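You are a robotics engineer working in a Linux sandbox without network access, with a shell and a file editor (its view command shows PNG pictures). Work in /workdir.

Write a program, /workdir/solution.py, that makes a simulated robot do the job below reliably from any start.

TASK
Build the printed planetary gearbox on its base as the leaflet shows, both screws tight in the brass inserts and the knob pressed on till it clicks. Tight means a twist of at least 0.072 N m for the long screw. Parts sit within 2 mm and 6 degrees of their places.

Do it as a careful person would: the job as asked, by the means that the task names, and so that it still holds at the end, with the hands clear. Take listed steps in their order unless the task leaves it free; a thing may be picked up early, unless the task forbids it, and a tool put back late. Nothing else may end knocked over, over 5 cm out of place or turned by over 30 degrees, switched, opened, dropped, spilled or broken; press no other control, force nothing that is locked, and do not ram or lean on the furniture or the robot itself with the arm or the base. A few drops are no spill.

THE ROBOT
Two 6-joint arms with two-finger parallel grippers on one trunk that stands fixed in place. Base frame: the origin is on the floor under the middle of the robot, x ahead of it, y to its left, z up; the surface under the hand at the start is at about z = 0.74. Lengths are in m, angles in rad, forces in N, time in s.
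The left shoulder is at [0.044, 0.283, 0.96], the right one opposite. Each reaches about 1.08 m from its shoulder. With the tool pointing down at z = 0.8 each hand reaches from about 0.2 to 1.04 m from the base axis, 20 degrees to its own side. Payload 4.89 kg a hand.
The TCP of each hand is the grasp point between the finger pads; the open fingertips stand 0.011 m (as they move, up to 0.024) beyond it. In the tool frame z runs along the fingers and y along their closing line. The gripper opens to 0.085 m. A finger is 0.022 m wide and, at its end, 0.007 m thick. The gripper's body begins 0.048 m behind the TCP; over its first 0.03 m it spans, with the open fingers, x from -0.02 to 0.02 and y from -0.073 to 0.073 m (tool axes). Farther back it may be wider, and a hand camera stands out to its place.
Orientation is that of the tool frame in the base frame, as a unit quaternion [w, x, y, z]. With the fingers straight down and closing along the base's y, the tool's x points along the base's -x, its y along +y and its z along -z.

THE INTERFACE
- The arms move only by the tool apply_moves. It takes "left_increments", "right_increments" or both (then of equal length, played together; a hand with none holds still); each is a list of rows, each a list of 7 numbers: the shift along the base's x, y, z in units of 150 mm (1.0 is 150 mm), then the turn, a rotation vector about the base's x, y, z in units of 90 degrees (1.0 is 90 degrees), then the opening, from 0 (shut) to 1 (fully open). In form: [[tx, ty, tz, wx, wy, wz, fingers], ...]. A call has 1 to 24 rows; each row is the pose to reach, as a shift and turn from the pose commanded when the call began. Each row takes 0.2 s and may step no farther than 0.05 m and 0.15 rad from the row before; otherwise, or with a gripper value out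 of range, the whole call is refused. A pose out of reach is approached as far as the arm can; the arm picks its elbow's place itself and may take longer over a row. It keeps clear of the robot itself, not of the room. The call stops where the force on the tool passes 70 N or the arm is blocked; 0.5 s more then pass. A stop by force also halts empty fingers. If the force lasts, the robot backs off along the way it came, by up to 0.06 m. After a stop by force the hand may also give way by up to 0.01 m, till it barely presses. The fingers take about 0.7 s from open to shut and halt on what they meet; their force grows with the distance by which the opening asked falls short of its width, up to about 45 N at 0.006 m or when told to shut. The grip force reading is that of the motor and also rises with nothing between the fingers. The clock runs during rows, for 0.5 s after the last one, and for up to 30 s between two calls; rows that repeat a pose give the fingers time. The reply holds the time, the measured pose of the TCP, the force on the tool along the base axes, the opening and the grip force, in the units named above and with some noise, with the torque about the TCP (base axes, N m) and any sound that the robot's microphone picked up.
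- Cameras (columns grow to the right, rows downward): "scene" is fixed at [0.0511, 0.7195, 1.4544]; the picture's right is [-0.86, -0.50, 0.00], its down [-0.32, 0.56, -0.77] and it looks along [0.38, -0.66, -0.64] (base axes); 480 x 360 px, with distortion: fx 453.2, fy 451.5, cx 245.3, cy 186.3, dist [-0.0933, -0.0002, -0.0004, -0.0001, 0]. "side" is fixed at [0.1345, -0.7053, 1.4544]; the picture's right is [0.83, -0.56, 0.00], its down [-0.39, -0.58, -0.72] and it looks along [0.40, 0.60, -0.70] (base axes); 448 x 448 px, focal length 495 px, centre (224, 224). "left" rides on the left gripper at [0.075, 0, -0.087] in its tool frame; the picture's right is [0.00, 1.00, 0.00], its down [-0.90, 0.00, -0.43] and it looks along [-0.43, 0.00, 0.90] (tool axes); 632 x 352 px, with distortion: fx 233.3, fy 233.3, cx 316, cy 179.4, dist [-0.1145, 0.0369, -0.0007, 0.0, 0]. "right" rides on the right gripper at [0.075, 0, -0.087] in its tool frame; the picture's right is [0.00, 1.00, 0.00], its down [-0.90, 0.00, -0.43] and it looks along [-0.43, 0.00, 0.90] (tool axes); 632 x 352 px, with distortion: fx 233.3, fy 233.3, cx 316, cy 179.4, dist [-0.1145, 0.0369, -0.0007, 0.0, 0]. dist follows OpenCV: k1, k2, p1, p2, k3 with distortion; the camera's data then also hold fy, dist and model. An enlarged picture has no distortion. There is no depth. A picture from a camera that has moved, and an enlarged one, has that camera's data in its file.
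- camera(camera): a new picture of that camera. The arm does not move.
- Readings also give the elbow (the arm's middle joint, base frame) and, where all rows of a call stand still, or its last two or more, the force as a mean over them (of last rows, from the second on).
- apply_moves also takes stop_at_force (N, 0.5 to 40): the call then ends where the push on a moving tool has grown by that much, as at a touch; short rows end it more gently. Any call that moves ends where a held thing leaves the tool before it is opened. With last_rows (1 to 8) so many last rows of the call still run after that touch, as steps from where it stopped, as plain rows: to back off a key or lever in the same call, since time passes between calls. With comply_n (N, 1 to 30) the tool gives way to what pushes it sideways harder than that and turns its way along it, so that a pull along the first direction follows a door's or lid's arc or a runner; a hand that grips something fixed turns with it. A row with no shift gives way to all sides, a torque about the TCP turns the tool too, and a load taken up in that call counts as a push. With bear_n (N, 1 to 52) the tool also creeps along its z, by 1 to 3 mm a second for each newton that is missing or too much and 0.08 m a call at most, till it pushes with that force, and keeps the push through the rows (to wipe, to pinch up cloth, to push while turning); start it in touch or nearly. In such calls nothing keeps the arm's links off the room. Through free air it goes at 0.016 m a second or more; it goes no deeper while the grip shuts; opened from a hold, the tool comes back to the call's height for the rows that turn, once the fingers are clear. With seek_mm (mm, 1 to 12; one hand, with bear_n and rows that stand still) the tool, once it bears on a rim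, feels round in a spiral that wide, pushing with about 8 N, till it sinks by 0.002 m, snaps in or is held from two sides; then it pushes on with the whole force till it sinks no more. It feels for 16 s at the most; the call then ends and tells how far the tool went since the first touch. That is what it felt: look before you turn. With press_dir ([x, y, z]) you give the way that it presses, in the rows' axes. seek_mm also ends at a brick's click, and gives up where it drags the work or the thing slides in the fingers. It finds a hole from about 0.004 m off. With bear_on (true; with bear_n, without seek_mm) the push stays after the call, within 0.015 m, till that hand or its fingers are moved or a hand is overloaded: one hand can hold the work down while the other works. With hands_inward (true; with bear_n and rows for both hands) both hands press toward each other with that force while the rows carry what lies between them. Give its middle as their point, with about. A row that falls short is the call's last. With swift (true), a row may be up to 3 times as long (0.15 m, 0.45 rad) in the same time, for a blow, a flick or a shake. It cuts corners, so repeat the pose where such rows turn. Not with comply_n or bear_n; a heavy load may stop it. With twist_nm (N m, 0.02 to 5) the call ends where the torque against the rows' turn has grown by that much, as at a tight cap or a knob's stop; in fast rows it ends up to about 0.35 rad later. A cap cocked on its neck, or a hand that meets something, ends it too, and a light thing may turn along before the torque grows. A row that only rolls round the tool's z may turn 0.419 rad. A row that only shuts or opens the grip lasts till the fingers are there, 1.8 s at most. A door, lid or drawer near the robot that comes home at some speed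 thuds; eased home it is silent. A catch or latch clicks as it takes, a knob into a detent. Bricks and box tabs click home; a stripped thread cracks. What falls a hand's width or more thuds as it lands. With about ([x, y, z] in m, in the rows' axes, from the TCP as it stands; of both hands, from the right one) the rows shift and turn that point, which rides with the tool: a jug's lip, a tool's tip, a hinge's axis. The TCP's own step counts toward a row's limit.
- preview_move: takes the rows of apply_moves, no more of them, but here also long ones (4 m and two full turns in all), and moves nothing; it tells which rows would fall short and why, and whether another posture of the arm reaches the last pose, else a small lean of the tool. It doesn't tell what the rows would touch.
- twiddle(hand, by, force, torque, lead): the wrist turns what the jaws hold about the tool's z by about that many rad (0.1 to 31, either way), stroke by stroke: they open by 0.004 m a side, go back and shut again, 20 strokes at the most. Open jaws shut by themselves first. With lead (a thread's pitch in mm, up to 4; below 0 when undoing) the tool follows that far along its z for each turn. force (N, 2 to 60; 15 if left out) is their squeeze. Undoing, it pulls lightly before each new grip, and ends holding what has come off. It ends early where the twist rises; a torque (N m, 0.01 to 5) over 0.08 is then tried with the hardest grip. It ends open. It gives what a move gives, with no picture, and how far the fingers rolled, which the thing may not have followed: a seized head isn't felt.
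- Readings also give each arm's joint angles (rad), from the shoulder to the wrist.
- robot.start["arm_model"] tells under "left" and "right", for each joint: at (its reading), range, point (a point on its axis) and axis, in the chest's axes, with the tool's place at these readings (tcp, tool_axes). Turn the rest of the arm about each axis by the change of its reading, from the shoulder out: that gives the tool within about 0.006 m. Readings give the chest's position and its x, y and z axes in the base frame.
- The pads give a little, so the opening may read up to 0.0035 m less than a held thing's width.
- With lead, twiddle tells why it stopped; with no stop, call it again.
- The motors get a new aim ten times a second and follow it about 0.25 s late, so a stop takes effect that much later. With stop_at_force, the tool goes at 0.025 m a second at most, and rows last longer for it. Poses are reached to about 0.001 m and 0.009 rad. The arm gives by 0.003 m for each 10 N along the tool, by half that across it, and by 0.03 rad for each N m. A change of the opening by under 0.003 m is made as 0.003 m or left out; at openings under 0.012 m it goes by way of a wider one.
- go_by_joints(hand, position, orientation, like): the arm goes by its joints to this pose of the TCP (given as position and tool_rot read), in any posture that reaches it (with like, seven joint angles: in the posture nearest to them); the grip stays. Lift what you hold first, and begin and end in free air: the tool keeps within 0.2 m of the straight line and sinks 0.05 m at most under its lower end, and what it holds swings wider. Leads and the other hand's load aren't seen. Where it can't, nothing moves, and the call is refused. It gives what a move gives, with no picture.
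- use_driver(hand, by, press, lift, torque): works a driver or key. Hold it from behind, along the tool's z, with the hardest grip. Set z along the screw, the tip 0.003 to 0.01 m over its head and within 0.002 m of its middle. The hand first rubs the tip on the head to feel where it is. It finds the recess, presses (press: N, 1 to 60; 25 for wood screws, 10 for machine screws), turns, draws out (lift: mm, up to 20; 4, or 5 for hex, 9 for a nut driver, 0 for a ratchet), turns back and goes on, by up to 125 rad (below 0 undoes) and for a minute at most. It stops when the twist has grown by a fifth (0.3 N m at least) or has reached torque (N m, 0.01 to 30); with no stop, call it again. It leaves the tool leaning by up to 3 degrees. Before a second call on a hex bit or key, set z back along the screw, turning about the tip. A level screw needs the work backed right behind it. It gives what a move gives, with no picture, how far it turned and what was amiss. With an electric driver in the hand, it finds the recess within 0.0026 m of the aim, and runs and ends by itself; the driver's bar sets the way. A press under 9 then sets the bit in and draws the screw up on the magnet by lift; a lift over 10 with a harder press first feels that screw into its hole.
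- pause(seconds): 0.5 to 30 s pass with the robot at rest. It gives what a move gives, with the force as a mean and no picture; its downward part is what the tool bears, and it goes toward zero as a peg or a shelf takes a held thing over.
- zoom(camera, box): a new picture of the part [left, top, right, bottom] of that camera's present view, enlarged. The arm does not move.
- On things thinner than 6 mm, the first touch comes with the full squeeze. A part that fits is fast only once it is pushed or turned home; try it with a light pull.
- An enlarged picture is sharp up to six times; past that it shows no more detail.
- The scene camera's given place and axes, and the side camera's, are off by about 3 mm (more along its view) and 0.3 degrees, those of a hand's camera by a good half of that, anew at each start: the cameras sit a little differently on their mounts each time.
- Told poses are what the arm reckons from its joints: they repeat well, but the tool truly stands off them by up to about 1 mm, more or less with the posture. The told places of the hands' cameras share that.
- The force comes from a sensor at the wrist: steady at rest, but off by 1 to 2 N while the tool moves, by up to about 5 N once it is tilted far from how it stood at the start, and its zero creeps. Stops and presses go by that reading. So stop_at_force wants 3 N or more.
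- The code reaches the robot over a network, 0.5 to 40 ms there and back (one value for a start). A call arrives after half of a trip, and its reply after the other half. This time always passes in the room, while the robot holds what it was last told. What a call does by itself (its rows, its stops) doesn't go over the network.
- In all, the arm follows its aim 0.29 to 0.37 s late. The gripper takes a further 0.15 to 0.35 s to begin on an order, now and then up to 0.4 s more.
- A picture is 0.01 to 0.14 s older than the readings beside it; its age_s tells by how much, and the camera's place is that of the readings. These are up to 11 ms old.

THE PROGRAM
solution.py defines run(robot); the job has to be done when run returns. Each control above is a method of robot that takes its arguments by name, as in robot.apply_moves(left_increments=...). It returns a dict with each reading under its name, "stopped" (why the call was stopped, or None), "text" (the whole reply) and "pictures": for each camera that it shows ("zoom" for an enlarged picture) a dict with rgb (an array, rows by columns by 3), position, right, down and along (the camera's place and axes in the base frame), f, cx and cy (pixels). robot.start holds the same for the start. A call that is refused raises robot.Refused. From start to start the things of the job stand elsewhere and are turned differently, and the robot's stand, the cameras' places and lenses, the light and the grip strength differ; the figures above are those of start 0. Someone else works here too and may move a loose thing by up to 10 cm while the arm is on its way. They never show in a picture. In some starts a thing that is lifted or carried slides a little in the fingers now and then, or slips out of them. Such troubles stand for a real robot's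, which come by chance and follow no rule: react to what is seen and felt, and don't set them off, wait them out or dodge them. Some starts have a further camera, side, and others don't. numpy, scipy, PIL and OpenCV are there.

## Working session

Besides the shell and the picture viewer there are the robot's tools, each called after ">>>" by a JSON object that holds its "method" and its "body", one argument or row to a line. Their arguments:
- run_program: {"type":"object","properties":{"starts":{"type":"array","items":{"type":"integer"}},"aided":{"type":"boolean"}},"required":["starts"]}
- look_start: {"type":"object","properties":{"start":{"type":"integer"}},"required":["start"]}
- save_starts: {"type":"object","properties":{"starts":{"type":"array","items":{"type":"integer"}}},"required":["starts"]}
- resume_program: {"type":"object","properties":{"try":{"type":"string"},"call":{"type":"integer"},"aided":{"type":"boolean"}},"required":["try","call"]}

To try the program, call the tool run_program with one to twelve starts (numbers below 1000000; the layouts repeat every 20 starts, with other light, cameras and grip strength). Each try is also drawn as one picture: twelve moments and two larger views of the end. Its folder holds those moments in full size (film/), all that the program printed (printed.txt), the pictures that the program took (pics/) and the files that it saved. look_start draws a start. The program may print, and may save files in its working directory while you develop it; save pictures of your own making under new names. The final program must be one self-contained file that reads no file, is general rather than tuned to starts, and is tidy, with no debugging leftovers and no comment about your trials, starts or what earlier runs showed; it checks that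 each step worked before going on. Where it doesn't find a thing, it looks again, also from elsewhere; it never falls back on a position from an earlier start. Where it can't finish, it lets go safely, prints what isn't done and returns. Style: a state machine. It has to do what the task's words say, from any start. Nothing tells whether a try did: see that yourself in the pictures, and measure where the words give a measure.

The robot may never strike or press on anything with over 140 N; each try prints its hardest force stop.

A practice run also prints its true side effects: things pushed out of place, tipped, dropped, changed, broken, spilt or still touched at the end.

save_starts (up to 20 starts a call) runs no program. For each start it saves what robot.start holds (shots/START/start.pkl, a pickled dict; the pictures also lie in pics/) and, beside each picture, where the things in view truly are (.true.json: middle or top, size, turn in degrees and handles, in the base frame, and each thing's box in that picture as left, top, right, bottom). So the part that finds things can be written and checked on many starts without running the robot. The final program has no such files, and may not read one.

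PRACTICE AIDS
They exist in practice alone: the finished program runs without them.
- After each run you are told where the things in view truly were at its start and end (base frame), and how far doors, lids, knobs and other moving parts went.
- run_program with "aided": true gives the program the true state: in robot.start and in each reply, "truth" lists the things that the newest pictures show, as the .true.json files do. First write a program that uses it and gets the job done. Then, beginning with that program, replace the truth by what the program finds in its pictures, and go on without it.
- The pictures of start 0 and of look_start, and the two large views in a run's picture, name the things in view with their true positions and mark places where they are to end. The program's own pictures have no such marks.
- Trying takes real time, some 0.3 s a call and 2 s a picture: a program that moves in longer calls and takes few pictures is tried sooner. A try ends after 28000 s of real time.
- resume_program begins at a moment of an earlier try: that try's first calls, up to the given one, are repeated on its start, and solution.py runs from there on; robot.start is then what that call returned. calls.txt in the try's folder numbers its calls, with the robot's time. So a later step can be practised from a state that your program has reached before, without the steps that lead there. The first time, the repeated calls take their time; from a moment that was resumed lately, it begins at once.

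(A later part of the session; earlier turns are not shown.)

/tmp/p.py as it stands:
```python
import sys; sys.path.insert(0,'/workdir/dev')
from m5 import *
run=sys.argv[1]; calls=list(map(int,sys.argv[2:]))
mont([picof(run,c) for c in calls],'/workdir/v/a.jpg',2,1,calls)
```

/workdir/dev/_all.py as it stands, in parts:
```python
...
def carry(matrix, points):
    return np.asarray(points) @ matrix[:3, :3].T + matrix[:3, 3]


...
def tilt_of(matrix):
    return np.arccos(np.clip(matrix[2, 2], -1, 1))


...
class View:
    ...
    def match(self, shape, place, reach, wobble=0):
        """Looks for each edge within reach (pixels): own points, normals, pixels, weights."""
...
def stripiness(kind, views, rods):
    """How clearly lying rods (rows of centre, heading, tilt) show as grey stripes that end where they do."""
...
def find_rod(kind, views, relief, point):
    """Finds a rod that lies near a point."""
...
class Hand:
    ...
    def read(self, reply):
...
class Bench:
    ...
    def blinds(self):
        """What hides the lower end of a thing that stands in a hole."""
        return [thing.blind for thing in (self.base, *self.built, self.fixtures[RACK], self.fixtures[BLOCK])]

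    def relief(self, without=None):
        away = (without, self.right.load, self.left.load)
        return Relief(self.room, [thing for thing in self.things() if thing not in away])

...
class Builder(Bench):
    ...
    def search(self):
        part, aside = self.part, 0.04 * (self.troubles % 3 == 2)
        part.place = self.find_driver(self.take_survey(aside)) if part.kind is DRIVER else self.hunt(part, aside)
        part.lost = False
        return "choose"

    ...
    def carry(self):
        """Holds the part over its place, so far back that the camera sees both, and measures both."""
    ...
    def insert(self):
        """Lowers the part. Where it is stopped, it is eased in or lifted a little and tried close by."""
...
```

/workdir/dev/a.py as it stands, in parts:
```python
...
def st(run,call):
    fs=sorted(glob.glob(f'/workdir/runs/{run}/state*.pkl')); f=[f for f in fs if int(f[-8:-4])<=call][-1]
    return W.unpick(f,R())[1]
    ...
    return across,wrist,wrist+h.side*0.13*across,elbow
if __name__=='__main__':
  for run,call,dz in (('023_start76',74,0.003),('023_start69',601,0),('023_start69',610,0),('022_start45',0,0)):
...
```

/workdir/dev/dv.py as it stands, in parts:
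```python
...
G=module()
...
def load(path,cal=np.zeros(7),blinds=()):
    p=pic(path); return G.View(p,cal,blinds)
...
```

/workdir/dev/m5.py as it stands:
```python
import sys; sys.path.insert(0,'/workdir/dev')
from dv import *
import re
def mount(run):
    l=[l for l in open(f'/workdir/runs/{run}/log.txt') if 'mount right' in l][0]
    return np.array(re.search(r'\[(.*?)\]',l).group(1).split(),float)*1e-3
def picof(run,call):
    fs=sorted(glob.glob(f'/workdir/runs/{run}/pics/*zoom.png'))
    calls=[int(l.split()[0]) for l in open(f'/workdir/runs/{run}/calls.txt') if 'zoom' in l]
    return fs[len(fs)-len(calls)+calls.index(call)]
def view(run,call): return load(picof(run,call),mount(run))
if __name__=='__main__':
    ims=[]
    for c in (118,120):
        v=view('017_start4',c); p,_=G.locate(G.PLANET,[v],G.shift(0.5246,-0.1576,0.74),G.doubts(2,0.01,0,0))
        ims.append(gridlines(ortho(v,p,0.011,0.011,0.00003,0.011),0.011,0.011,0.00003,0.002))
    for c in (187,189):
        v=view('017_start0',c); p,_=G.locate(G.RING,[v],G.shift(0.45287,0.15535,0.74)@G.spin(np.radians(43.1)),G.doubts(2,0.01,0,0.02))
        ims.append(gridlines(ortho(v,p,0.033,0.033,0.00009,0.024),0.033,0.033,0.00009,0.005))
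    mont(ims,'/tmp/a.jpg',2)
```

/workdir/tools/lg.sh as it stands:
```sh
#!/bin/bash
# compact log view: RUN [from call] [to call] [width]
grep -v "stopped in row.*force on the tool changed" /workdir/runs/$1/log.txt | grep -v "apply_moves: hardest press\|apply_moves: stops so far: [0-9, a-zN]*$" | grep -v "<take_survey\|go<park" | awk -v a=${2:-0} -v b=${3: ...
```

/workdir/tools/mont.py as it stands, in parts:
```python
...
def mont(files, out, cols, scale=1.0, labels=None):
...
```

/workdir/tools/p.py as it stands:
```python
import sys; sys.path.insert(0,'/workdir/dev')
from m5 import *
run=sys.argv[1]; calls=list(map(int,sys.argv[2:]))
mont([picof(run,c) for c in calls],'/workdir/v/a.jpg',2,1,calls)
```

```bash
cd /workdir && for r in 84 86 85 87; do echo "#### $r"; grep -v "^      " runs/028_start$r/log.txt | grep -v "^    [a-z ]* \[.*tilt *[0-9.]*$" | grep -v "== recover\|== choose\|mount\|genexpr\|calibrate\|find_driver\|== release\|== check\|== insert" | sed 's/  */ /g; s/ real [0-9]*//; s/moved.*//' | cut -c1-120 | head -70; done
```

```text
#### 84
/workdir/runs/028_start84
== survey [the bearing in the base] call 0 t=0 cpu 0
== pick [the bearing in the base] call 45 t=127 cpu 65
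 measure_part #49 [ 337.61 -4.27 752.97] yaw 0.0 tilt 0.2 share 0.98 
 grasp #54 [ 337.94 -4.21 792.92] yaw -0.0 tilt 0.4 share 0.97 in tool 0.15 -0.02 -0.06 
== carry [the bearing in the base] call 54 t=142 cpu 66
DROP at [ 337.94 -4.21 792.92] yaw -0.0 tilt 0.4
the bearing in the base: it slipped out of the fingers
== search [the bearing in the base] call 61 t=152 cpu 66
 inspect #67 [ 337.42 -4.70 753.77] yaw 89.3 tilt 0.1 share 0.93 
== pick [the bearing in the base] call 67 t=162 cpu 73
 measure_part #71 [ 393.34 -3.60 753.15] yaw -0.0 tilt 0.2 share 0.96 
 grasp #76 [ 393.15 -3.52 793.29] yaw 0.0 tilt 0.1 share 0.96 in tool 0.00 -0.00 0.25 
== carry [the bearing in the base] call 76 t=182 cpu 74
 grasp #78 [ 432.35 -117.76 814.56] yaw -0.1 tilt 0.0 share 0.98 in tool 0.02 -0.01 0.20 
 measure_stack #79 [ 411.25 -112.55 740.00] yaw 75.0 tilt 0.0 share 0.90 
== press [the bearing in the base] call 87 t=198 cpu 74
 check #93 [ 411.12 -112.66 766.14] yaw -0.0 tilt 0.2 share 0.96 
== pick [the output carrier] call 93 t=208 cpu 75
 measure_part #97 [ 308.62 -161.13 740.07] yaw 50.8 tilt 0.5 share 0.76 
 grasp #104 [ 308.39 -161.08 779.88] yaw 50.8 tilt 0.5 share 0.72 in tool -0.09 0.02 0.03 
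== carry [the output carrier] call 104 t=223 cpu 75
DROP at [ 390.47 -121.89 789.88] yaw 50.9 tilt 0.5
the output carrier: it slipped out of the fingers
== search [the output carrier] call 112 t=237 cpu 76
 inspect #118 [ 425.26 -107.21 786.40] yaw -31.9 tilt 176.7 share 0.14 
 inspect #143 [ 339.91 -185.32 741.59] yaw 126.0 tilt 44.6 share 0.73 
== pick [the output carrier] call 143 t=340 cpu 173
 measure_part #147 [ 339.54 -185.22 740.91] yaw 125.9 tilt 44.4 share 0.73 
 grasp #152 [ 339.94 -185.67 781.15] yaw 125.7 tilt 44.7 share 0.88 in tool 0.22 0.19 -0.16 
== carry [the output carrier] call 152 t=387 cpu 173
 grasp #154 [ 440.72 -103.82 818.21] yaw 67.4 tilt 0.2 share 0.84 in tool 0.21 0.19 -0.19 
 measure_stack #155 [ 410.82 -111.49 740.00] yaw 75.1 tilt 0.0 share 0.84 
 check #165 [ 410.85 -111.24 756.77] yaw 67.3 tilt 0.4 share 0.78 
stopped as asked
END index 2 calls 165 cpu 174 mem 328 
#### 86
/workdir/runs/028_start86
== survey [the bearing in the base] call 0 t=0 cpu 0
== pick [the bearing in the base] call 46 t=131 cpu 60
 measure_part #50 [ 368.32 -11.07 752.96] yaw -0.0 tilt 0.2 share 0.94 
 grasp #55 [ 368.78 -10.71 793.03] yaw -0.0 tilt 0.4 share 0.93 in tool 0.11 0.12 -0.20 
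== carry [the bearing in the base] call 55 t=146 cpu 61
DROP at [ 365.18 -67.71 793.03] yaw -0.0 tilt 0.4
the bearing in the base: it slipped out of the fingers
== search [the bearing in the base] call 62 t=158 cpu 61
 inspect #68 [ 365.14 -67.68 749.98] yaw 4.2 tilt 0.2 share 0.87 
== pick [the bearing in the base] call 68 t=167 cpu 69
 measure_part #72 [ 312.38 -13.20 753.12] yaw -0.0 tilt 0.1 share 0.93 
 grasp #77 [ 312.19 -12.66 792.86] yaw -0.0 tilt 0.4 share 0.96 in tool 0.04 0.15 -0.25 
== carry [the bearing in the base] call 77 t=189 cpu 69
 grasp #79 [ 382.62 -130.59 814.74] yaw -5.0 tilt 0.2 share 0.93 in tool 0.04 0.18 -0.23 
 measure_stack #80 [ 361.96 -123.73 740.00] yaw 77.8 tilt 0.0 share 0.92 
== press [the bearing in the base] call 88 t=206 cpu 70
 check #94 [ 361.84 -123.82 765.85] yaw -4.7 tilt 0.2 share 1.00 
== pick [the output carrier] call 96 t=224 cpu 70
 measure_part #100 [ 238.91 -341.48 740.32] yaw 27.9 tilt 0.4 share 0.91 
 grasp #106 [ 239.07 -341.83 780.70] yaw 27.8 tilt 0.7 share 0.86 in tool -0.29 -0.07 -0.07 
== carry [the output carrier] call 106 t=242 cpu 71
DROP at [ 276.07 -276.43 779.90] yaw 27.8 tilt 0.7
the output carrier: it slipped out of the fingers
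== search [the output carrier] call 113 t=254 cpu 71
 inspect #119 [ 293.46 -285.24 772.77] yaw -12.1 tilt 171.2 share 0.09 
 inspect #142 [ 213.16 -289.93 766.53] yaw -115.8 tilt 119.7 share 0.24 
 inspect #148 [ 209.28 -285.92 769.24] yaw -83.3 tilt 129.6 share 0.38 
 inspect #159 [ 213.36 -286.87 769.01] yaw -104.8 tilt 122.1 share 0.23 
 inspect #168 [ 191.40 -290.94 770.40] yaw -63.4 tilt 171.4 share 0.20 
 inspect #179 [ 209.72 -266.15 768.19] yaw -88.0 tilt 117.1 share 0.13 
 inspect #185 [ 183.20 -295.75 772.56] yaw -52.1 tilt 175.3 share 0.11 
 inspect #191 [ 351.53 -112.25 803.13] yaw -143.6 tilt 175.2 share 0.18 
 inspect #197 [ 293.15 -280.44 795.83] yaw -90.9 tilt 171.9 share 0.09 
the output carrier: it is not to be seen
== search [the output carrier] call 201 t=615 cpu 337
 inspect #207 [ 292.63 -282.22 797.34] yaw 106.5 tilt 178.7 share 0.09 
 inspect #230 [ 191.29 -291.03 774.31] yaw -15.8 tilt 172.2 share 0.22 
 inspect #236 [ 213.38 -286.41 769.30] yaw -101.4 tilt 122.0 share 0.25 
 inspect #247 [ 351.61 -111.75 803.36] yaw -135.3 tilt 176.1 share 0.20 
 inspect #253 [ 293.01 -280.95 796.48] yaw -58.0 tilt 174.2 share 0.12 
the output carrier: it is not to be seen
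== search [the output carrier] call 257 t=855 cpu 507
 inspect #263 [ 295.48 -282.49 797.32] yaw 12.7 tilt 175.3 share 0.08 
 inspect #286 [ 189.56 -291.04 773.78] yaw 14.1 tilt 168.7 share 0.25 
 inspect #292 [ 209.36 -286.22 769.31] yaw -87.4 tilt 129.9 share 0.37 
 inspect #303 [ 209.18 -286.29 769.97] yaw -87.6 tilt 130.8 share 0.38 
 inspect #309 [ 190.89 -293.87 772.35] yaw 153.3 tilt 177.0 share 0.17 
 inspect #323 [ 210.01 -280.49 772.17] yaw -142.8 tilt 123.5 share 0.17 
 inspect #329 [ 189.07 -315.71 773.29] yaw 113.7 tilt 122.5 share 0.17 
 inspect #335 [ 369.36 -113.21 808.94] yaw -52.4 tilt 175.5 share 0.16 
 inspect #341 [ 293.99 -280.63 795.32] yaw -131.9 tilt 172.5 share 0.10 
the output carrier: it is not to be seen
stopped as asked
END index 1 calls 341 cpu 777 mem 346 
#### 85
/workdir/runs/028_start85
== survey [the bearing in the base] call 0 t=0 cpu 0
== pick [dowel 1] call 46 t=127 cpu 59
 measure_part #50 [ 433.81 -113.67 746.12] yaw -91.5 tilt 0.0 share 0.87 
 grasp #56 [ 433.52 -113.91 820.58] yaw -91.5 tilt 0.2 share 0.82 in tool -0.01 -0.06 0.13 
== carry [dowel 1] call 56 t=145 cpu 60
DROP at [ 432.52 -2.11 820.88] yaw -91.5 tilt 0.2
dowel 1: it slipped out of the fingers
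== search [dowel 1] call 63 t=156 cpu 60
 inspect #69 [ 446.96 -0.23 746.22] yaw 0.0 tilt 1.5 share 0.20 
 inspect #94 [ 407.67 -49.83 750.80] yaw 0.0 tilt 0.9 share 0.16 
== pick [dowel 1] call 94 t=215 cpu 76
 measure_part #98 [ 432.22 -148.74 745.64] yaw -91.5 tilt 0.2 share 0.76 
 grasp #105 [ 432.34 -149.10 820.57] yaw -91.5 tilt 0.1 share 0.84 in tool -0.15 -0.08 -0.11 
== carry [dowel 1] call 105 t=237 cpu 76
 grasp #107 [ 445.39 28.30 815.28] yaw -74.2 tilt 0.3 share 0.80 in tool -0.14 -0.09 -0.16 
 measure_stack #108 [ 454.77 2.96 740.00] yaw 91.1 tilt 0.0 share 0.96 
 check #118 [ 431.39 25.12 750.21] yaw -73.9 tilt 0.4 share 0.79 
== pick [dowel 2] call 118 t=259 cpu 80
 grasp #128 [ 450.93 -52.47 827.70] yaw 176.0 tilt 90.8 share 0.86 in tool 0.52 -0.10 0.84 MOVED
== carry [dowel 2] call 128 t=277 cpu 80
DROP at [ 461.23 -38.87 827.50] yaw 176.0 tilt 90.8
dowel 2: it slipped out of the fingers
== search [dowel 2] call 135 t=287 cpu 80
 inspect #141 [ 422.51 -43.21 746.69] yaw -0.0 tilt 0.8 share 0.15 
 inspect #164 [ 349.02 -29.75 744.74] yaw 0.0 tilt 0.5 share 0.23 
== pick [dowel 2] call 164 t=341 cpu 93
 grasp #173 [ 383.12 -65.20 827.88] yaw 132.4 tilt 89.9 share 0.68 in tool 1.12 -0.15 1.40 MOVED
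== carry [dowel 2] call 173 t=358 cpu 94
 grasp #175 [ 486.53 -16.90 805.76] yaw -164.0 tilt 0.2 share 0.85 in tool 1.63 0.06 -2.39 MOVED
 measure_stack #176 [ 455.80 3.22 740.00] yaw 91.4 tilt 0.0 share 0.73 
 check #188 [ 479.13 -18.60 750.30] yaw -163.6 tilt 0.4 share 0.73 
stopped as asked
END index 7 calls 188 cpu 95 mem 341 
#### 87
/workdir/runs/028_start87
== survey [the bearing in the base] call 0 t=0 cpu 0
== pick [dowel 1] call 46 t=128 cpu 64
 measure_part #50 [ 409.48 -185.42 745.93] yaw -85.4 tilt 0.2 share 0.83 
 grasp #55 [ 408.94 -185.00 821.00] yaw -85.2 tilt 0.0 share 0.81 in tool -0.09 0.01 -0.05 
== carry [dowel 1] call 55 t=144 cpu 65
DROP at [ 408.44 -164.60 821.20] yaw -85.4 tilt 0.0
dowel 1: it slipped out of the fingers
== search [dowel 1] call 62 t=155 cpu 65
 inspect #68 [ 391.24 -167.74 749.18] yaw 0.0 tilt 0.9 share 0.14 
 inspect #93 [ 389.37 -167.03 744.52] yaw 0.0 tilt 1.2 share 0.16 
 inspect #99 [ 388.60 -198.88 749.59] yaw 0.0 tilt 1.9 share 0.16 
 inspect #105 [ 429.27 -64.79 745.98] yaw 0.0 tilt 0.4 share 0.17 
 inspect #111 [ 394.40 -178.02 746.53] yaw -0.0 tilt 1.1 share 0.12 
== pick [dowel 1] call 111 t=246 cpu 97
 measure_part #115 [ 413.38 -221.11 746.07] yaw -85.4 tilt 0.1 share 0.82 
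 grasp #120 [ 413.37 -221.43 820.88] yaw -85.4 tilt 0.1 share 0.85 in tool -0.28 -0.13 -0.14 
== carry [dowel 1] call 120 t=278 cpu 97
 grasp #122 [ 414.54 -43.51 815.44] yaw -89.7 tilt 0.3 share 0.83 in tool -0.30 -0.08 -0.12 
 measure_stack #123 [ 429.83 -64.47 740.00] yaw 104.8 tilt 0.0 share 0.95 
 check #132 [ 402.20 -48.66 749.93] yaw -90.2 tilt 0.2 share 0.68 
== pick [dowel 2] call 132 t=297 cpu 115
 grasp #141 [ 400.22 -87.99 827.00] yaw -81.9 tilt 91.3 share 0.60 in tool 0.43 -0.17 1.86 MOVED
== carry [dowel 2] call 141 t=330 cpu 116
DROP at [ 454.33 -80.60 827.01] yaw -81.8 tilt 91.3
dowel 2: it slipped out of the fingers
== search [dowel 2] call 148 t=341 cpu 116
 inspect #154 [ 449.21 -123.03 750.44] yaw 0.0 tilt 0.6 share 0.17 
== pick [dowel 2] call 154 t=353 cpu 123
dowel 2: the fingers did not close on it
== search [dowel 2] call 165 t=378 cpu 124
 inspect #171 [ 452.72 -137.84 748.94] yaw 0.0 tilt 1.7 share 0.14 
 inspect #194 [ 429.96 -66.49 745.89] yaw 0.0 tilt 1.3 share 0.16 
 inspect #200 [ 462.13 -137.70 742.13] yaw -0.0 tilt 1.9 share 0.20 
== pick [dowel 2] call 201 t=455 cpu 143
 grasp #211 [ 473.17 -197.01 817.28] yaw 98.5 tilt 90.0 share 0.65 in tool 0.09 -0.04 0.07 
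== carry [dowel 2] call 211 t=477 cpu 145
 grasp #213 [ 465.60 -82.94 804.39] yaw 164.4 tilt 0.3 share 0.51 in tool 0.16 0.06 0.07 
 measure_stack #214 [ 428.89 -64.01 740.00] yaw 104.8 tilt 0.0 share 0.82 
 check #221 [ 456.71 -80.17 749.75] yaw 164.8 tilt 0.3 share 0.79 
stopped as asked
END index 7 calls 221 cpu 145 mem 355 
```

```bash
cd /workdir && for f in runs/0[12][0-7]_start*/log.txt; do if grep -q "slipped" $f && ! grep -q "DROP" $f; then echo "## $f"; grep -B6 "slipped out" $f | grep -v "^--" | sed 's/  */ /g; s/ real [0-9]* cpu [0-9]*//' | cut -c1-170 | grep "==\|slipped\|left the\|held thing\|thud" ; fi; done | head -70
```

```text
## runs/022_start41/log.txt
== carry [planet 2 of stage 1] call 127 t=267
 #128 apply_moves: stopped in row 6 (right hand): the held thing left the tool; the commanded pose is now the measured one
planet 2 of stage 1: it slipped out of the fingers
## runs/022_start42/log.txt
 #50 apply_moves: stopped in row 6 (left hand): the held thing left the tool; the commanded pose is now the measured one
the bearing in the base: it slipped out of the fingers
## runs/022_start44/log.txt
== carry [planet 1 of stage 1] call 92 t=185
 #93 apply_moves: heard: thud | stopped in row 8 (left hand): the held thing left the tool; the commanded pose is now the measured one
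planet 1 of stage 1: it slipped out of the fingers
== drive [the screws tightened and the driver back in its block] call 544 t=1082
 #545 apply_moves: stops so far: 2, the hardest at 70 N | stopped in row 5 (left hand): the held thing left the tool; the commanded pose is now the measured one
the screws tightened and the driver back in its block: it slipped out of the fingers
## runs/023_start73/log.txt
== carry [planet 2 of stage 1] call 121 t=254
 #122 apply_moves: stopped in row 9 (right hand): the held thing left the tool; the commanded pose is now the measured one
planet 2 of stage 1: it slipped out of the fingers
## runs/023_start74/log.txt
== carry [planet 3 of stage 1] call 201 t=416
 #202 apply_moves: stopped in row 11 (left hand): the held thing left the tool; the commanded pose is now the measured one
planet 3 of stage 1: it slipped out of the fingers
== carry [dowel 1] call 268 t=544
 #269 apply_moves: stopped in row 8 (right hand): the held thing left the tool; the commanded pose is now the measured one
dowel 1: it slipped out of the fingers
```

```bash
cd /workdir && grep "plan" runs/028_start8[257]/log.txt | sed 's/  */ /g' | cut -c1-150; python3 tools/p.py 028_start86 144 146 148 140
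```

```text
runs/028_start82/log.txt: planet [ 546.45 -30.46 740.00] yaw -0.0 tilt 0.0
runs/028_start82/log.txt: planet [ 285.42 4.27 740.00] yaw 0.0 tilt 0.0
runs/028_start82/log.txt: planet [ 508.35 212.21 740.00] yaw 0.0 tilt 0.0
runs/028_start82/log.txt: planet [ 352.08 -84.19 740.00] yaw -0.0 tilt 0.0
runs/028_start82/log.txt: planet [ 497.97 262.34 740.00] yaw 0.0 tilt 0.0
runs/028_start82/log.txt: planet [ 389.87 113.67 746.00] yaw -0.0 tilt 0.0
runs/028_start82/log.txt: plan left [ 387.67 -171.86 822.42] yaw -14.9 tilt 0.0 part [ 387.67 -171.86 746.00] yaw -89.9 tilt 0.0
runs/028_start82/log.txt: plan left [ 387.76 -206.86 822.42] yaw -29.9 tilt 0.0 part [ 387.76 -206.86 746.00] yaw -89.9 tilt 0.0
runs/028_start82/log.txt: plan left [ 348.17 -44.16 764.93] yaw -64.3 tilt 47.0 part [ 380.84 -111.99 742.50] yaw 115.7 tilt 90.0
runs/028_start82/log.txt: plan left [ 356.12 -60.34 765.80] yaw -64.5 tilt 3.1 part [ 387.57 -126.38 742.50] yaw 115.5 tilt 90.0
runs/028_start82/log.txt: plan right [ 359.29 -62.15 766.63] yaw -65.4 tilt 10.3 part [ 388.50 -125.96 742.50] yaw 114.6 tilt 90.0
runs/028_start82/log.txt: plan right [ 359.03 -59.78 765.80] yaw 114.2 tilt 3.1 part [ 389.00 -126.50 742.50] yaw 114.2 tilt 90.0
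runs/028_start82/log.txt:Not done: dowel 2; the lower ring; the middle carrier; planet 1 of stage 2; planet 2 of stage 2; planet 3 of stage 2; the upp
runs/028_start85/log.txt: planet [ 482.01 281.28 740.00] yaw 0.0 tilt 0.0
runs/028_start85/log.txt: planet [ 505.17 218.88 740.00] yaw 0.0 tilt 0.0
runs/028_start85/log.txt: planet [ 517.75 132.54 740.00] yaw -0.0 tilt 0.0
runs/028_start85/log.txt: planet [ 495.91 94.20 740.00] yaw 0.0 tilt 0.0
runs/028_start85/log.txt: planet [ 357.76 -40.86 740.00] yaw 0.0 tilt 0.0
runs/028_start85/log.txt: planet [ 331.79 162.25 740.00] yaw -0.0 tilt 0.0
runs/028_start85/log.txt: plan left [ 433.61 -113.36 822.42] yaw -16.5 tilt 0.0 part [ 433.61 -113.36 746.00] yaw -91.5 tilt 0.0
runs/028_start85/log.txt: plan right [ 432.67 -148.35 822.42] yaw -1.5 tilt 0.0 part [ 432.67 -148.35 746.00] yaw -91.5 tilt 0.0
runs/028_start85/log.txt: plan right [ 379.79 -46.93 769.32] yaw -5.9 tilt 32.7 part [ 450.46 -54.22 752.50] yaw -5.9 tilt 90.0
runs/028_start85/log.txt: plan right [ 330.97 -7.79 767.00] yaw -48.0 tilt 32.7 part [ 383.01 -65.60 754.50] yaw 132.0 tilt 90.0
runs/028_start87/log.txt: planet [ 512.27 137.53 740.00] yaw -0.0 tilt 0.0
runs/028_start87/log.txt: planet [ 635.73 -21.32 740.00] yaw -0.0 tilt 0.0
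runs/028_start87/log.txt: planet [ 550.57 264.32 740.00] yaw 0.0 tilt 0.0
runs/028_start87/log.txt: planet [ 413.21 280.30 740.00] yaw -0.0 tilt 0.0
runs/028_start87/log.txt: planet [ 320.38 -16.17 740.00] yaw -0.0 tilt 0.0
runs/028_start87/log.txt: planet [ 336.54 -128.93 740.00] yaw -0.0 tilt 0.0
runs/028_start87/log.txt: plan left [ 410.42 -186.26 822.42] yaw -10.4 tilt 0.0 part [ 410.42 -186.26 746.00] yaw -85.4 tilt 0.0
runs/028_start87/log.txt: plan right [ 413.25 -221.15 822.42] yaw 19.6 tilt 0.0 part [ 413.25 -221.15 746.00] yaw -85.4 tilt 0.0
runs/028_start87/log.txt: plan right [ 409.51 -151.92 770.37] yaw 102.3 tilt 11.2 part [ 395.82 -88.92 752.50] yaw 102.3 tilt 90.0
runs/028_start87/log.txt: plan right [ 459.03 -127.56 766.04] yaw -80.6 tilt 39.9 part [ 470.84 -199.00 742.50] yaw 99.4 tilt 90.0
runs/028_start87/log.txt: plan left [ 464.03 -126.91 766.04] yaw -81.5 tilt 39.9 part [ 474.70 -198.54 742.50] yaw 98.5 tilt 90.0
```

View /workdir/v/a.jpg

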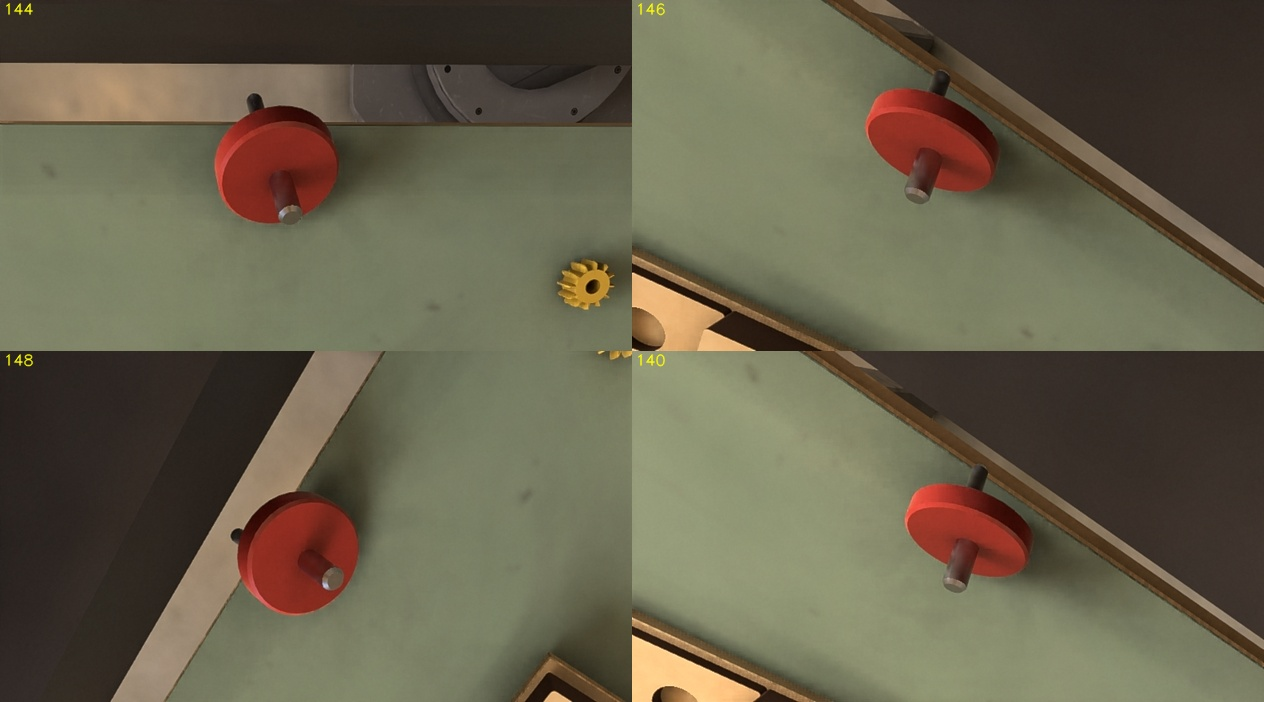

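```bash
cd /workdir && tools/lg.sh 028_start82 111 151 150 | grep -v "<travel\|rest" | head -50; tools/lg.sh 028_start87 154 165 150 | grep -v "<travel" | head -20; grep zoom runs/028_start82/calls.txt | awk '$1>104 && $1<152 {printf "%s ",$1}'; echo; grep zoom runs/028_start87/calls.txt | awk '$1>147 && $1<212 {printf "%s ",$1}'
```

```text
 inspect #111 [354.77 -80.75 750.49] yaw 0.0 tilt 0.1 share 0.22 moved -9.42 -2.78 7.99
== choose [dowel 2] call 111 t=260
 plan left [356.12 -60.34 765.80] yaw -64.5 tilt 3.1 part [387.57 -126.38 742.50] yaw 115.5 tilt 90.0
== pick [dowel 2] call 111 t=260
 go<pick #116 l [358.60 -66.75 786.13] yaw -64.5 tilt 10.4 err -0.3 0.1 0.4 F 0.7 0.5 -0.9 w 13.7 
 go<pick #117 l [357.30 -63.95 768.53] yaw -64.4 tilt 10.3 err -0.1 -0.2 1.9 F -0.6 -0.2 2.4 w 13.7 
 set_fingers<pick #118 l [357.90 -64.65 769.53] yaw -64.6 tilt 10.0 err 0.5 -0.9 2.9 F -0.3 0.6 5.4 w 0.0 
dowel 2: the fingers did not close on it
== recover [dowel 2] call 118 t=289
 set_fingers<back_off #121 l [357.70 -64.65 769.83] yaw -64.6 tilt 10.0 err -0.2 0.0 0.3 F -0.2 0.7 -0.4 w 14.1 
 go<back_off #122 l [360.50 -69.65 806.63] yaw -64.5 tilt 10.4 err -0.3 1.3 -2.3 F 0.6 0.8 -1.0 w 14.1 
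== choose [dowel 2] call 122 t=295
== search [dowel 2] call 122 t=295
 inspect #128 [381.01 -75.51 747.61] yaw -0.0 tilt 1.3 share 0.24 moved 10.18 16.42 5.11
== choose [dowel 2] call 128 t=305
 plan right [359.29 -62.15 766.63] yaw -65.4 tilt 10.3 part [388.50 -125.96 742.50] yaw 114.6 tilt 90.0
== pick [dowel 2] call 130 t=330
 go<pick #136 r [361.82 -65.79 785.81] yaw -65.8 tilt 10.3 err 0.2 -0.2 0.1 F 0.4 0.5 0.4 w 13.7 
 go<pick #137 r [360.42 -63.89 773.51] yaw -65.8 tilt 10.2 err 0.2 -1.4 6.9 F -1.6 0.3 0.7 w 13.7 STOP
dowel 2: the fingers met something
== recover [dowel 2] call 137 t=346
 set_fingers<back_off #140 r [360.52 -63.79 773.81] yaw -65.8 tilt 10.3 err 0.0 0.0 0.0 F -1.4 0.2 0.6 w 13.7 
 go<back_off #141 r [363.72 -70.19 812.91] yaw -65.8 tilt 10.3 err 0.3 0.1 -0.3 F -0.0 0.3 0.2 w 13.7 
== choose [dowel 2] call 141 t=352
 plan right [359.03 -59.78 765.80] yaw 114.2 tilt 3.1 part [389.00 -126.50 742.50] yaw 114.2 tilt 90.0
== pick [dowel 2] call 141 t=352
 go<pick #147 r [364.93 -73.20 792.65] yaw 114.2 tilt 17.3 err 0.1 -0.1 -0.2 F 0.4 0.5 0.7 w 13.7 
 go<pick #148 r [362.13 -65.90 766.85] yaw 114.2 tilt 17.3 err 0.6 -0.1 -0.2 F 0.1 0.1 0.9 w 13.7 
 set_fingers<pick #149 r [362.13 -65.90 766.95] yaw 114.2 tilt 17.3 err 0.6 -0.1 -0.1 F 0.2 0.0 1.2 w 4.8 
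 go<rise #150 r [361.83 -66.10 842.15] yaw 114.2 tilt 17.3 err 0.3 -0.3 0.1 F 0.1 0.5 0.4 w 4.8 
 grasp #151 [388.93 -126.88 817.35] yaw 113.6 tilt 90.0 share 0.79 in tool -0.16 0.16 -0.06 
== carry [dowel 2] call 151 t=389
dowel 2: the hand does not reach its place
== recover [dowel 2] call 151 t=389
 inspect #154 [449.21 -123.03 750.44] yaw 0.0 tilt 0.6 share 0.17 moved -10.80 -3.85 7.94
== choose [dowel 2] call 154 t=353
 plan right [459.03 -127.56 766.04] yaw -80.6 tilt 39.9 part [470.84 -199.00 742.50] yaw 99.4 tilt 90.0
== pick [dowel 2] call 154 t=353
 go<pick #159 r [457.80 -119.66 777.47] yaw -80.7 tilt 39.7 err 0.1 -0.4 -0.1 F 2.8 -0.7 0.2 w 14.1 
 go<pick #160 r [459.70 -129.16 766.47] yaw -80.7 tilt 39.7 err 0.5 -0.4 0.4 F 2.8 -0.4 1.1 w 14.1 
 set_fingers<pick #161 r [459.80 -128.46 768.87] yaw -80.7 tilt 39.7 err 0.6 0.3 2.8 F 2.5 -0.5 6.0 w 0.0 
dowel 2: the fingers did not close on it
== recover [dowel 2] call 161 t=372
 set_fingers<back_off #164 r [459.90 -128.46 769.17] yaw -80.7 tilt 39.7 err 0.0 0.0 0.3 F 2.5 -0.8 1.1 w 14.1 
 go<back_off #165 r [455.30 -103.96 796.57] yaw -80.7 tilt 39.7 err -0.3 -0.7 -3.0 F 2.4 -0.7 0.7 w 14.1 
== choose [dowel 2] call 165 t=378
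== search [dowel 2] call 165 t=378
107 109 111 113 115 124 126 128 133 135 144 146 151 
150 152 154 156 158 167 169 171 174 176 178 180 182 184 186 188 190 192 194 196 198 200 204 206 211 
```

```bash
cd /workdir && cat > /tmp/pp.py <<'E'
import sys; sys.path.insert(0,'/workdir/dev')
from m5 import *
a=[picof('028_start82',c) for c in (113,115,133,135)]+[picof('028_start87',c) for c in (156,158)]
mont(a,'/workdir/v/a.jpg',2,1,[113,115,133,135,156,158])
E
python3 /tmp/pp.py
```

```text
(no output)
```

View /workdir/v/a.jpg

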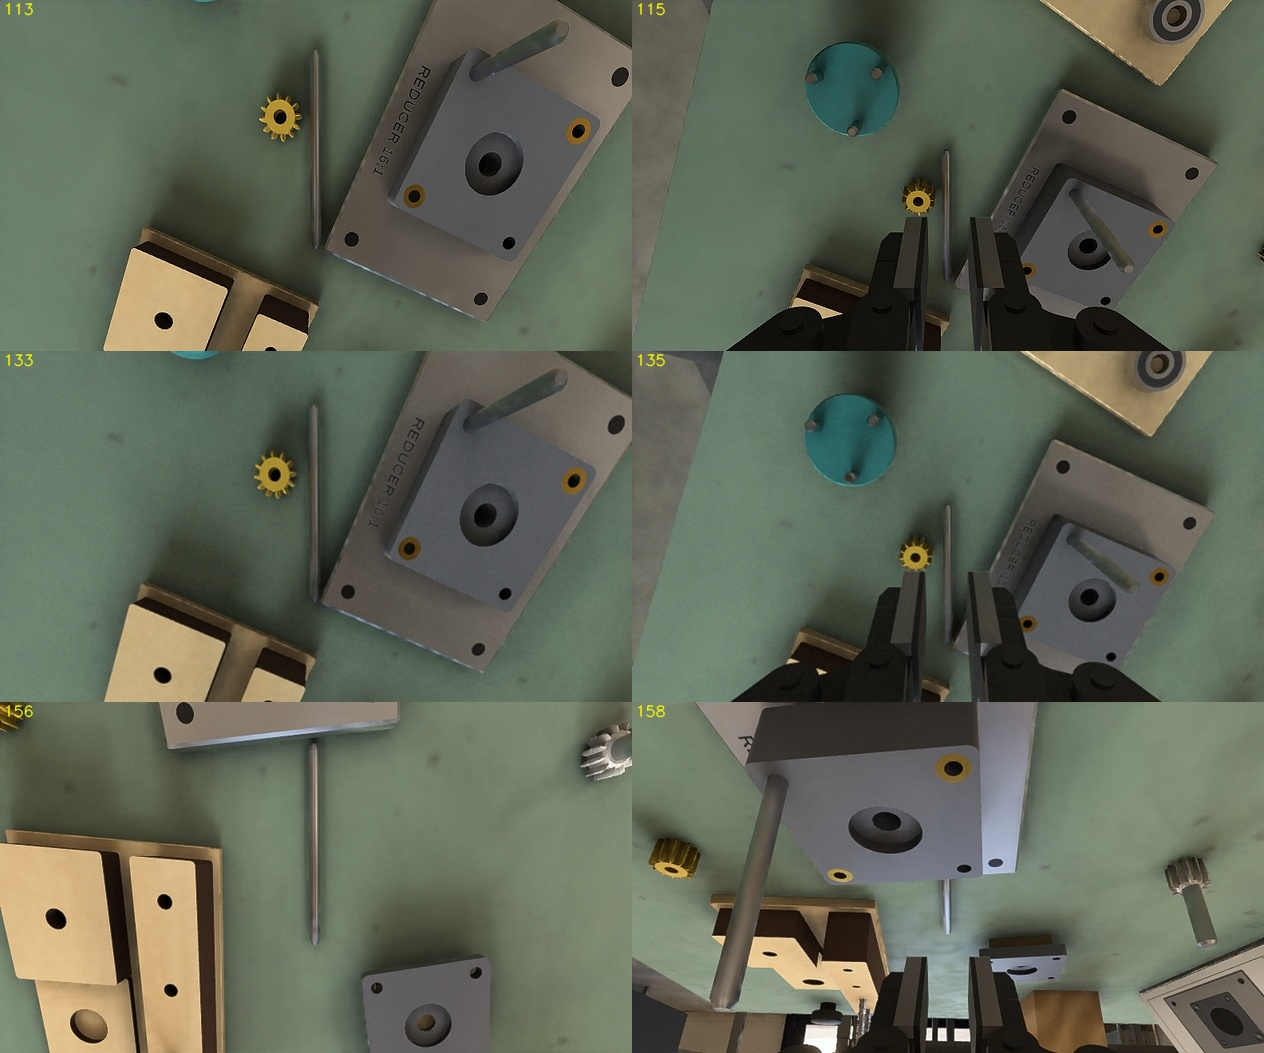

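```bash
cd /workdir && cat > dev/t_rod2.py <<'E'
import sys,time; sys.path.insert(0,'/workdir/dev')
from m5 import *
from a import st
import re
def lm(run):
    l=[l for l in open(f'/workdir/runs/{run}/log.txt') if 'mount left' in l][0]
    return np.array(re.search(r'\[(.*?)\]',l).group(1).split(),float)*1e-3
def cases(run):
    L=open(f'/workdir/runs/{run}/log.txt').read().split('\n')
    zs=[int(l.split()[0]) for l in open(f'/workdir/runs/{run}/calls.txt') if 'zoom' in l]
    for l in L:
        m=re.match(r'\s+inspect\s+#(\d+) \[\s*(\S+)\s+(\S+)\s+(\S+)\].*moved\s+(\S+)\s+(\S+)\s+(\S+)',l)
        if m:
            c=int(m[1]); p=(np.array(m.groups()[1:4],float)-np.array(m.groups()[4:],float))*1e-3
            yield zs[zs.index(c)-2:zs.index(c)+1],p
def V(run,c):
    f=picof(run,c); j=json.load(open(f[:-4]+'.json'))
    return f,j
if __name__=='__main__':
  for run,hi in (('028_start80',232),('028_start82',999),('028_start85',999),('028_start87',999)):
    for calls,pt in cases(run):
        if calls[-1]>hi or pt[0]>0.7: continue
        B=st(run,calls[0]); rel=B.relief(B.part)
        left=B.hand is B.left and min(abs(calls[0]-int(f[-8:-4])) for f in glob.glob(f'/workdir/runs/{run}/state*.pkl'))<4
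        A=[load(picof(run,c),lm(run) if left else mount(run)) for c in calls]; t=time.process_time()
        for v in A: v.blinds=B.blinds()
        f=G.find_rod(G.DOWEL,A,rel,pt)
        ax=f.place[:3,2]; rod=np.r_[G.carry(f.place,(0,0,.039)),np.arctan2(ax[1],ax[0]),G.tilt_of(f.place)][None]
        print(run[-2:],calls,(pt[:2]*1e3).round(),(G.carry(f.place,[(0,0,0),(0,0,.078)]).ravel()*1e3).round(),'%.2f'%f.share,[round(float(G.stripiness(G.DOWEL,[v],rod)[0]),2) for v in A],'%.1fs'%(time.process_time()-t))
E
python3 dev/t_rod2.py
```

```text
80 [65, 67, 69] [ 340. -112.] [ 343. -190.  743.  334. -112.  743.] 0.27 [0.72, 0.4, 0.42] 1.1s
80 [90, 92, 94] [ 336. -130.] [ 340. -191.  749.  333. -113.  743.] 0.18 [0.56, 0.41, 0.33] 0.9s
80 [96, 98, 100] [ 331. -169.] [ 342. -189.  743.  332. -112.  743.] 0.22 [0.64, 0.37, 0.4] 0.9s
80 [102, 104, 106] [334. -91.] [409. -70. 752. 335. -45. 752.] 0.31 [0.48, 0.43, 0.78] 1.2s
80 [108, 110, 112] [397.  -3.] [354. -11. 752. 381.  62. 752.] 0.20 [0.38, 0.52, 0.46] 1.1s
80 [114, 116, 118] [ 340. -112.] [ 343. -190.  743.  333. -113.  743.] 0.29 [0.75, 0.44, 0.43] 1.3s
80 [124, 126, 128] [ 340. -112.] [ 343. -189.  743.  333. -112.  743.] 0.26 [0.76, 0.42, 0.33] 1.3s
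80 [147, 149, 151] [397.  -3.] [352. -15. 752. 380.  58. 752.] 0.22 [0.43, 0.51, 0.48] 1.3s
80 [153, 155, 157] [ 340. -112.] [ 343. -191.  743.  333. -113.  743.] 0.22 [0.78, 0.39, 0.24] 1.3s
80 [163, 165, 167] [ 340. -112.] [ 343. -189.  743.  332. -112.  743.] 0.33 [0.79, 0.44, 0.5] 1.4s
80 [186, 188, 190] [ 336. -127.] [ 340. -190.  749.  333. -113.  743.] 0.17 [0.48, 0.42, 0.35] 1.3s
80 [192, 194, 196] [ 589. -232.] [ 626. -205.  743.  622. -127.  743.] 0.27 [0.42, 0.55, 0.6] 1.3s
80 [204, 206, 208] [ 332. -166.] [ 342. -189.  743.  332. -112.  743.] 0.23 [0.61, 0.37, 0.46] 1.0s
80 [216, 218, 220] [592.  -1.] [681. -53. 743. 621.  -3. 743.] -0.13 [0.36, 0.0, 0.0] 1.1s
80 [222, 224, 226] [397.  -3.] [343. -27. 752. 369.  46. 752.] 0.31 [0.43, 0.69, 0.57] 1.2s
80 [228, 230, 232] [ 340. -112.] [ 342. -189.  743.  333. -112.  743.] 0.29 [0.83, 0.45, 0.35] 1.3s
82 [64, 66, 68] [ 398. -106.] [ 381. -112.  743.  347.  -42.  743.] 0.66 [0.94, 0.85, 0.94] 1.5s
82 [107, 109, 111] [364. -78.] [ 388. -126.  743.  354.  -56.  743.] 0.68 [0.94, 0.92, 0.92] 1.9s
82 [124, 126, 128] [371. -92.] [ 388. -126.  743.  356.  -55.  743.] 0.68 [0.95, 0.93, 0.93] 1.6s
85 [65, 67, 69] [432.  -2.] [451. -54. 752. 373. -47. 752.] 0.51 [0.58, 0.85, 0.86] 1.2s
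85 [90, 92, 94] [390. -50.] [373. -46. 752. 450. -54. 752.] 0.60 [0.88, 0.75, 0.91] 1.1s
85 [137, 139, 141] [422. -36.] [413. -54. 752. 411.  24. 752.] 0.27 [0.5, 0.57, 0.49] 1.1s
85 [160, 162, 164] [343. -22.] [383. -66. 754. 331.  -8. 754.] 0.63 [0.89, 0.86, 0.88] 1.1s
87 [64, 66, 68] [ 408. -165.] [ 410. -165.  752.  395.  -88.  752.] 0.50 [0.69, 0.75, 0.8] 1.0s
87 [89, 91, 93] [ 406. -152.] [ 412. -166.  752.  396.  -89.  752.] 0.48 [0.69, 0.75, 0.73] 1.1s
87 [95, 97, 99] [ 404. -192.] [ 412. -170.  752.  401.  -93.  752.] 0.37 [0.61, 0.57, 0.67] 1.1s
87 [101, 103, 105] [429. -63.] [ 409. -164.  752.  402.  -87.  752.] 0.42 [0.78, 0.63, 0.59] 1.3s
87 [107, 109, 111] [ 408. -165.] [ 412. -165.  752.  396.  -89.  752.] 0.53 [0.7, 0.8, 0.83] 1.5s
87 [150, 152, 154] [ 460. -119.] [ 471. -199.  743.  458. -122.  743.] 0.61 [0.89, 0.84, 0.86] 1.6s
87 [167, 169, 171] [ 464. -162.] [ 475. -198.  743.  463. -121.  743.] 0.54 [0.9, 0.67, 0.81] 1.5s
87 [190, 192, 194] [430. -64.] [476. -74. 752. 453.   1. 752.] 0.37 [0.59, 0.8, 0.46] 1.6s
87 [196, 198, 200] [ 464. -162.] [ 475. -199.  743.  463. -121.  743.] 0.59 [0.91, 0.76, 0.83] 1.5s
```

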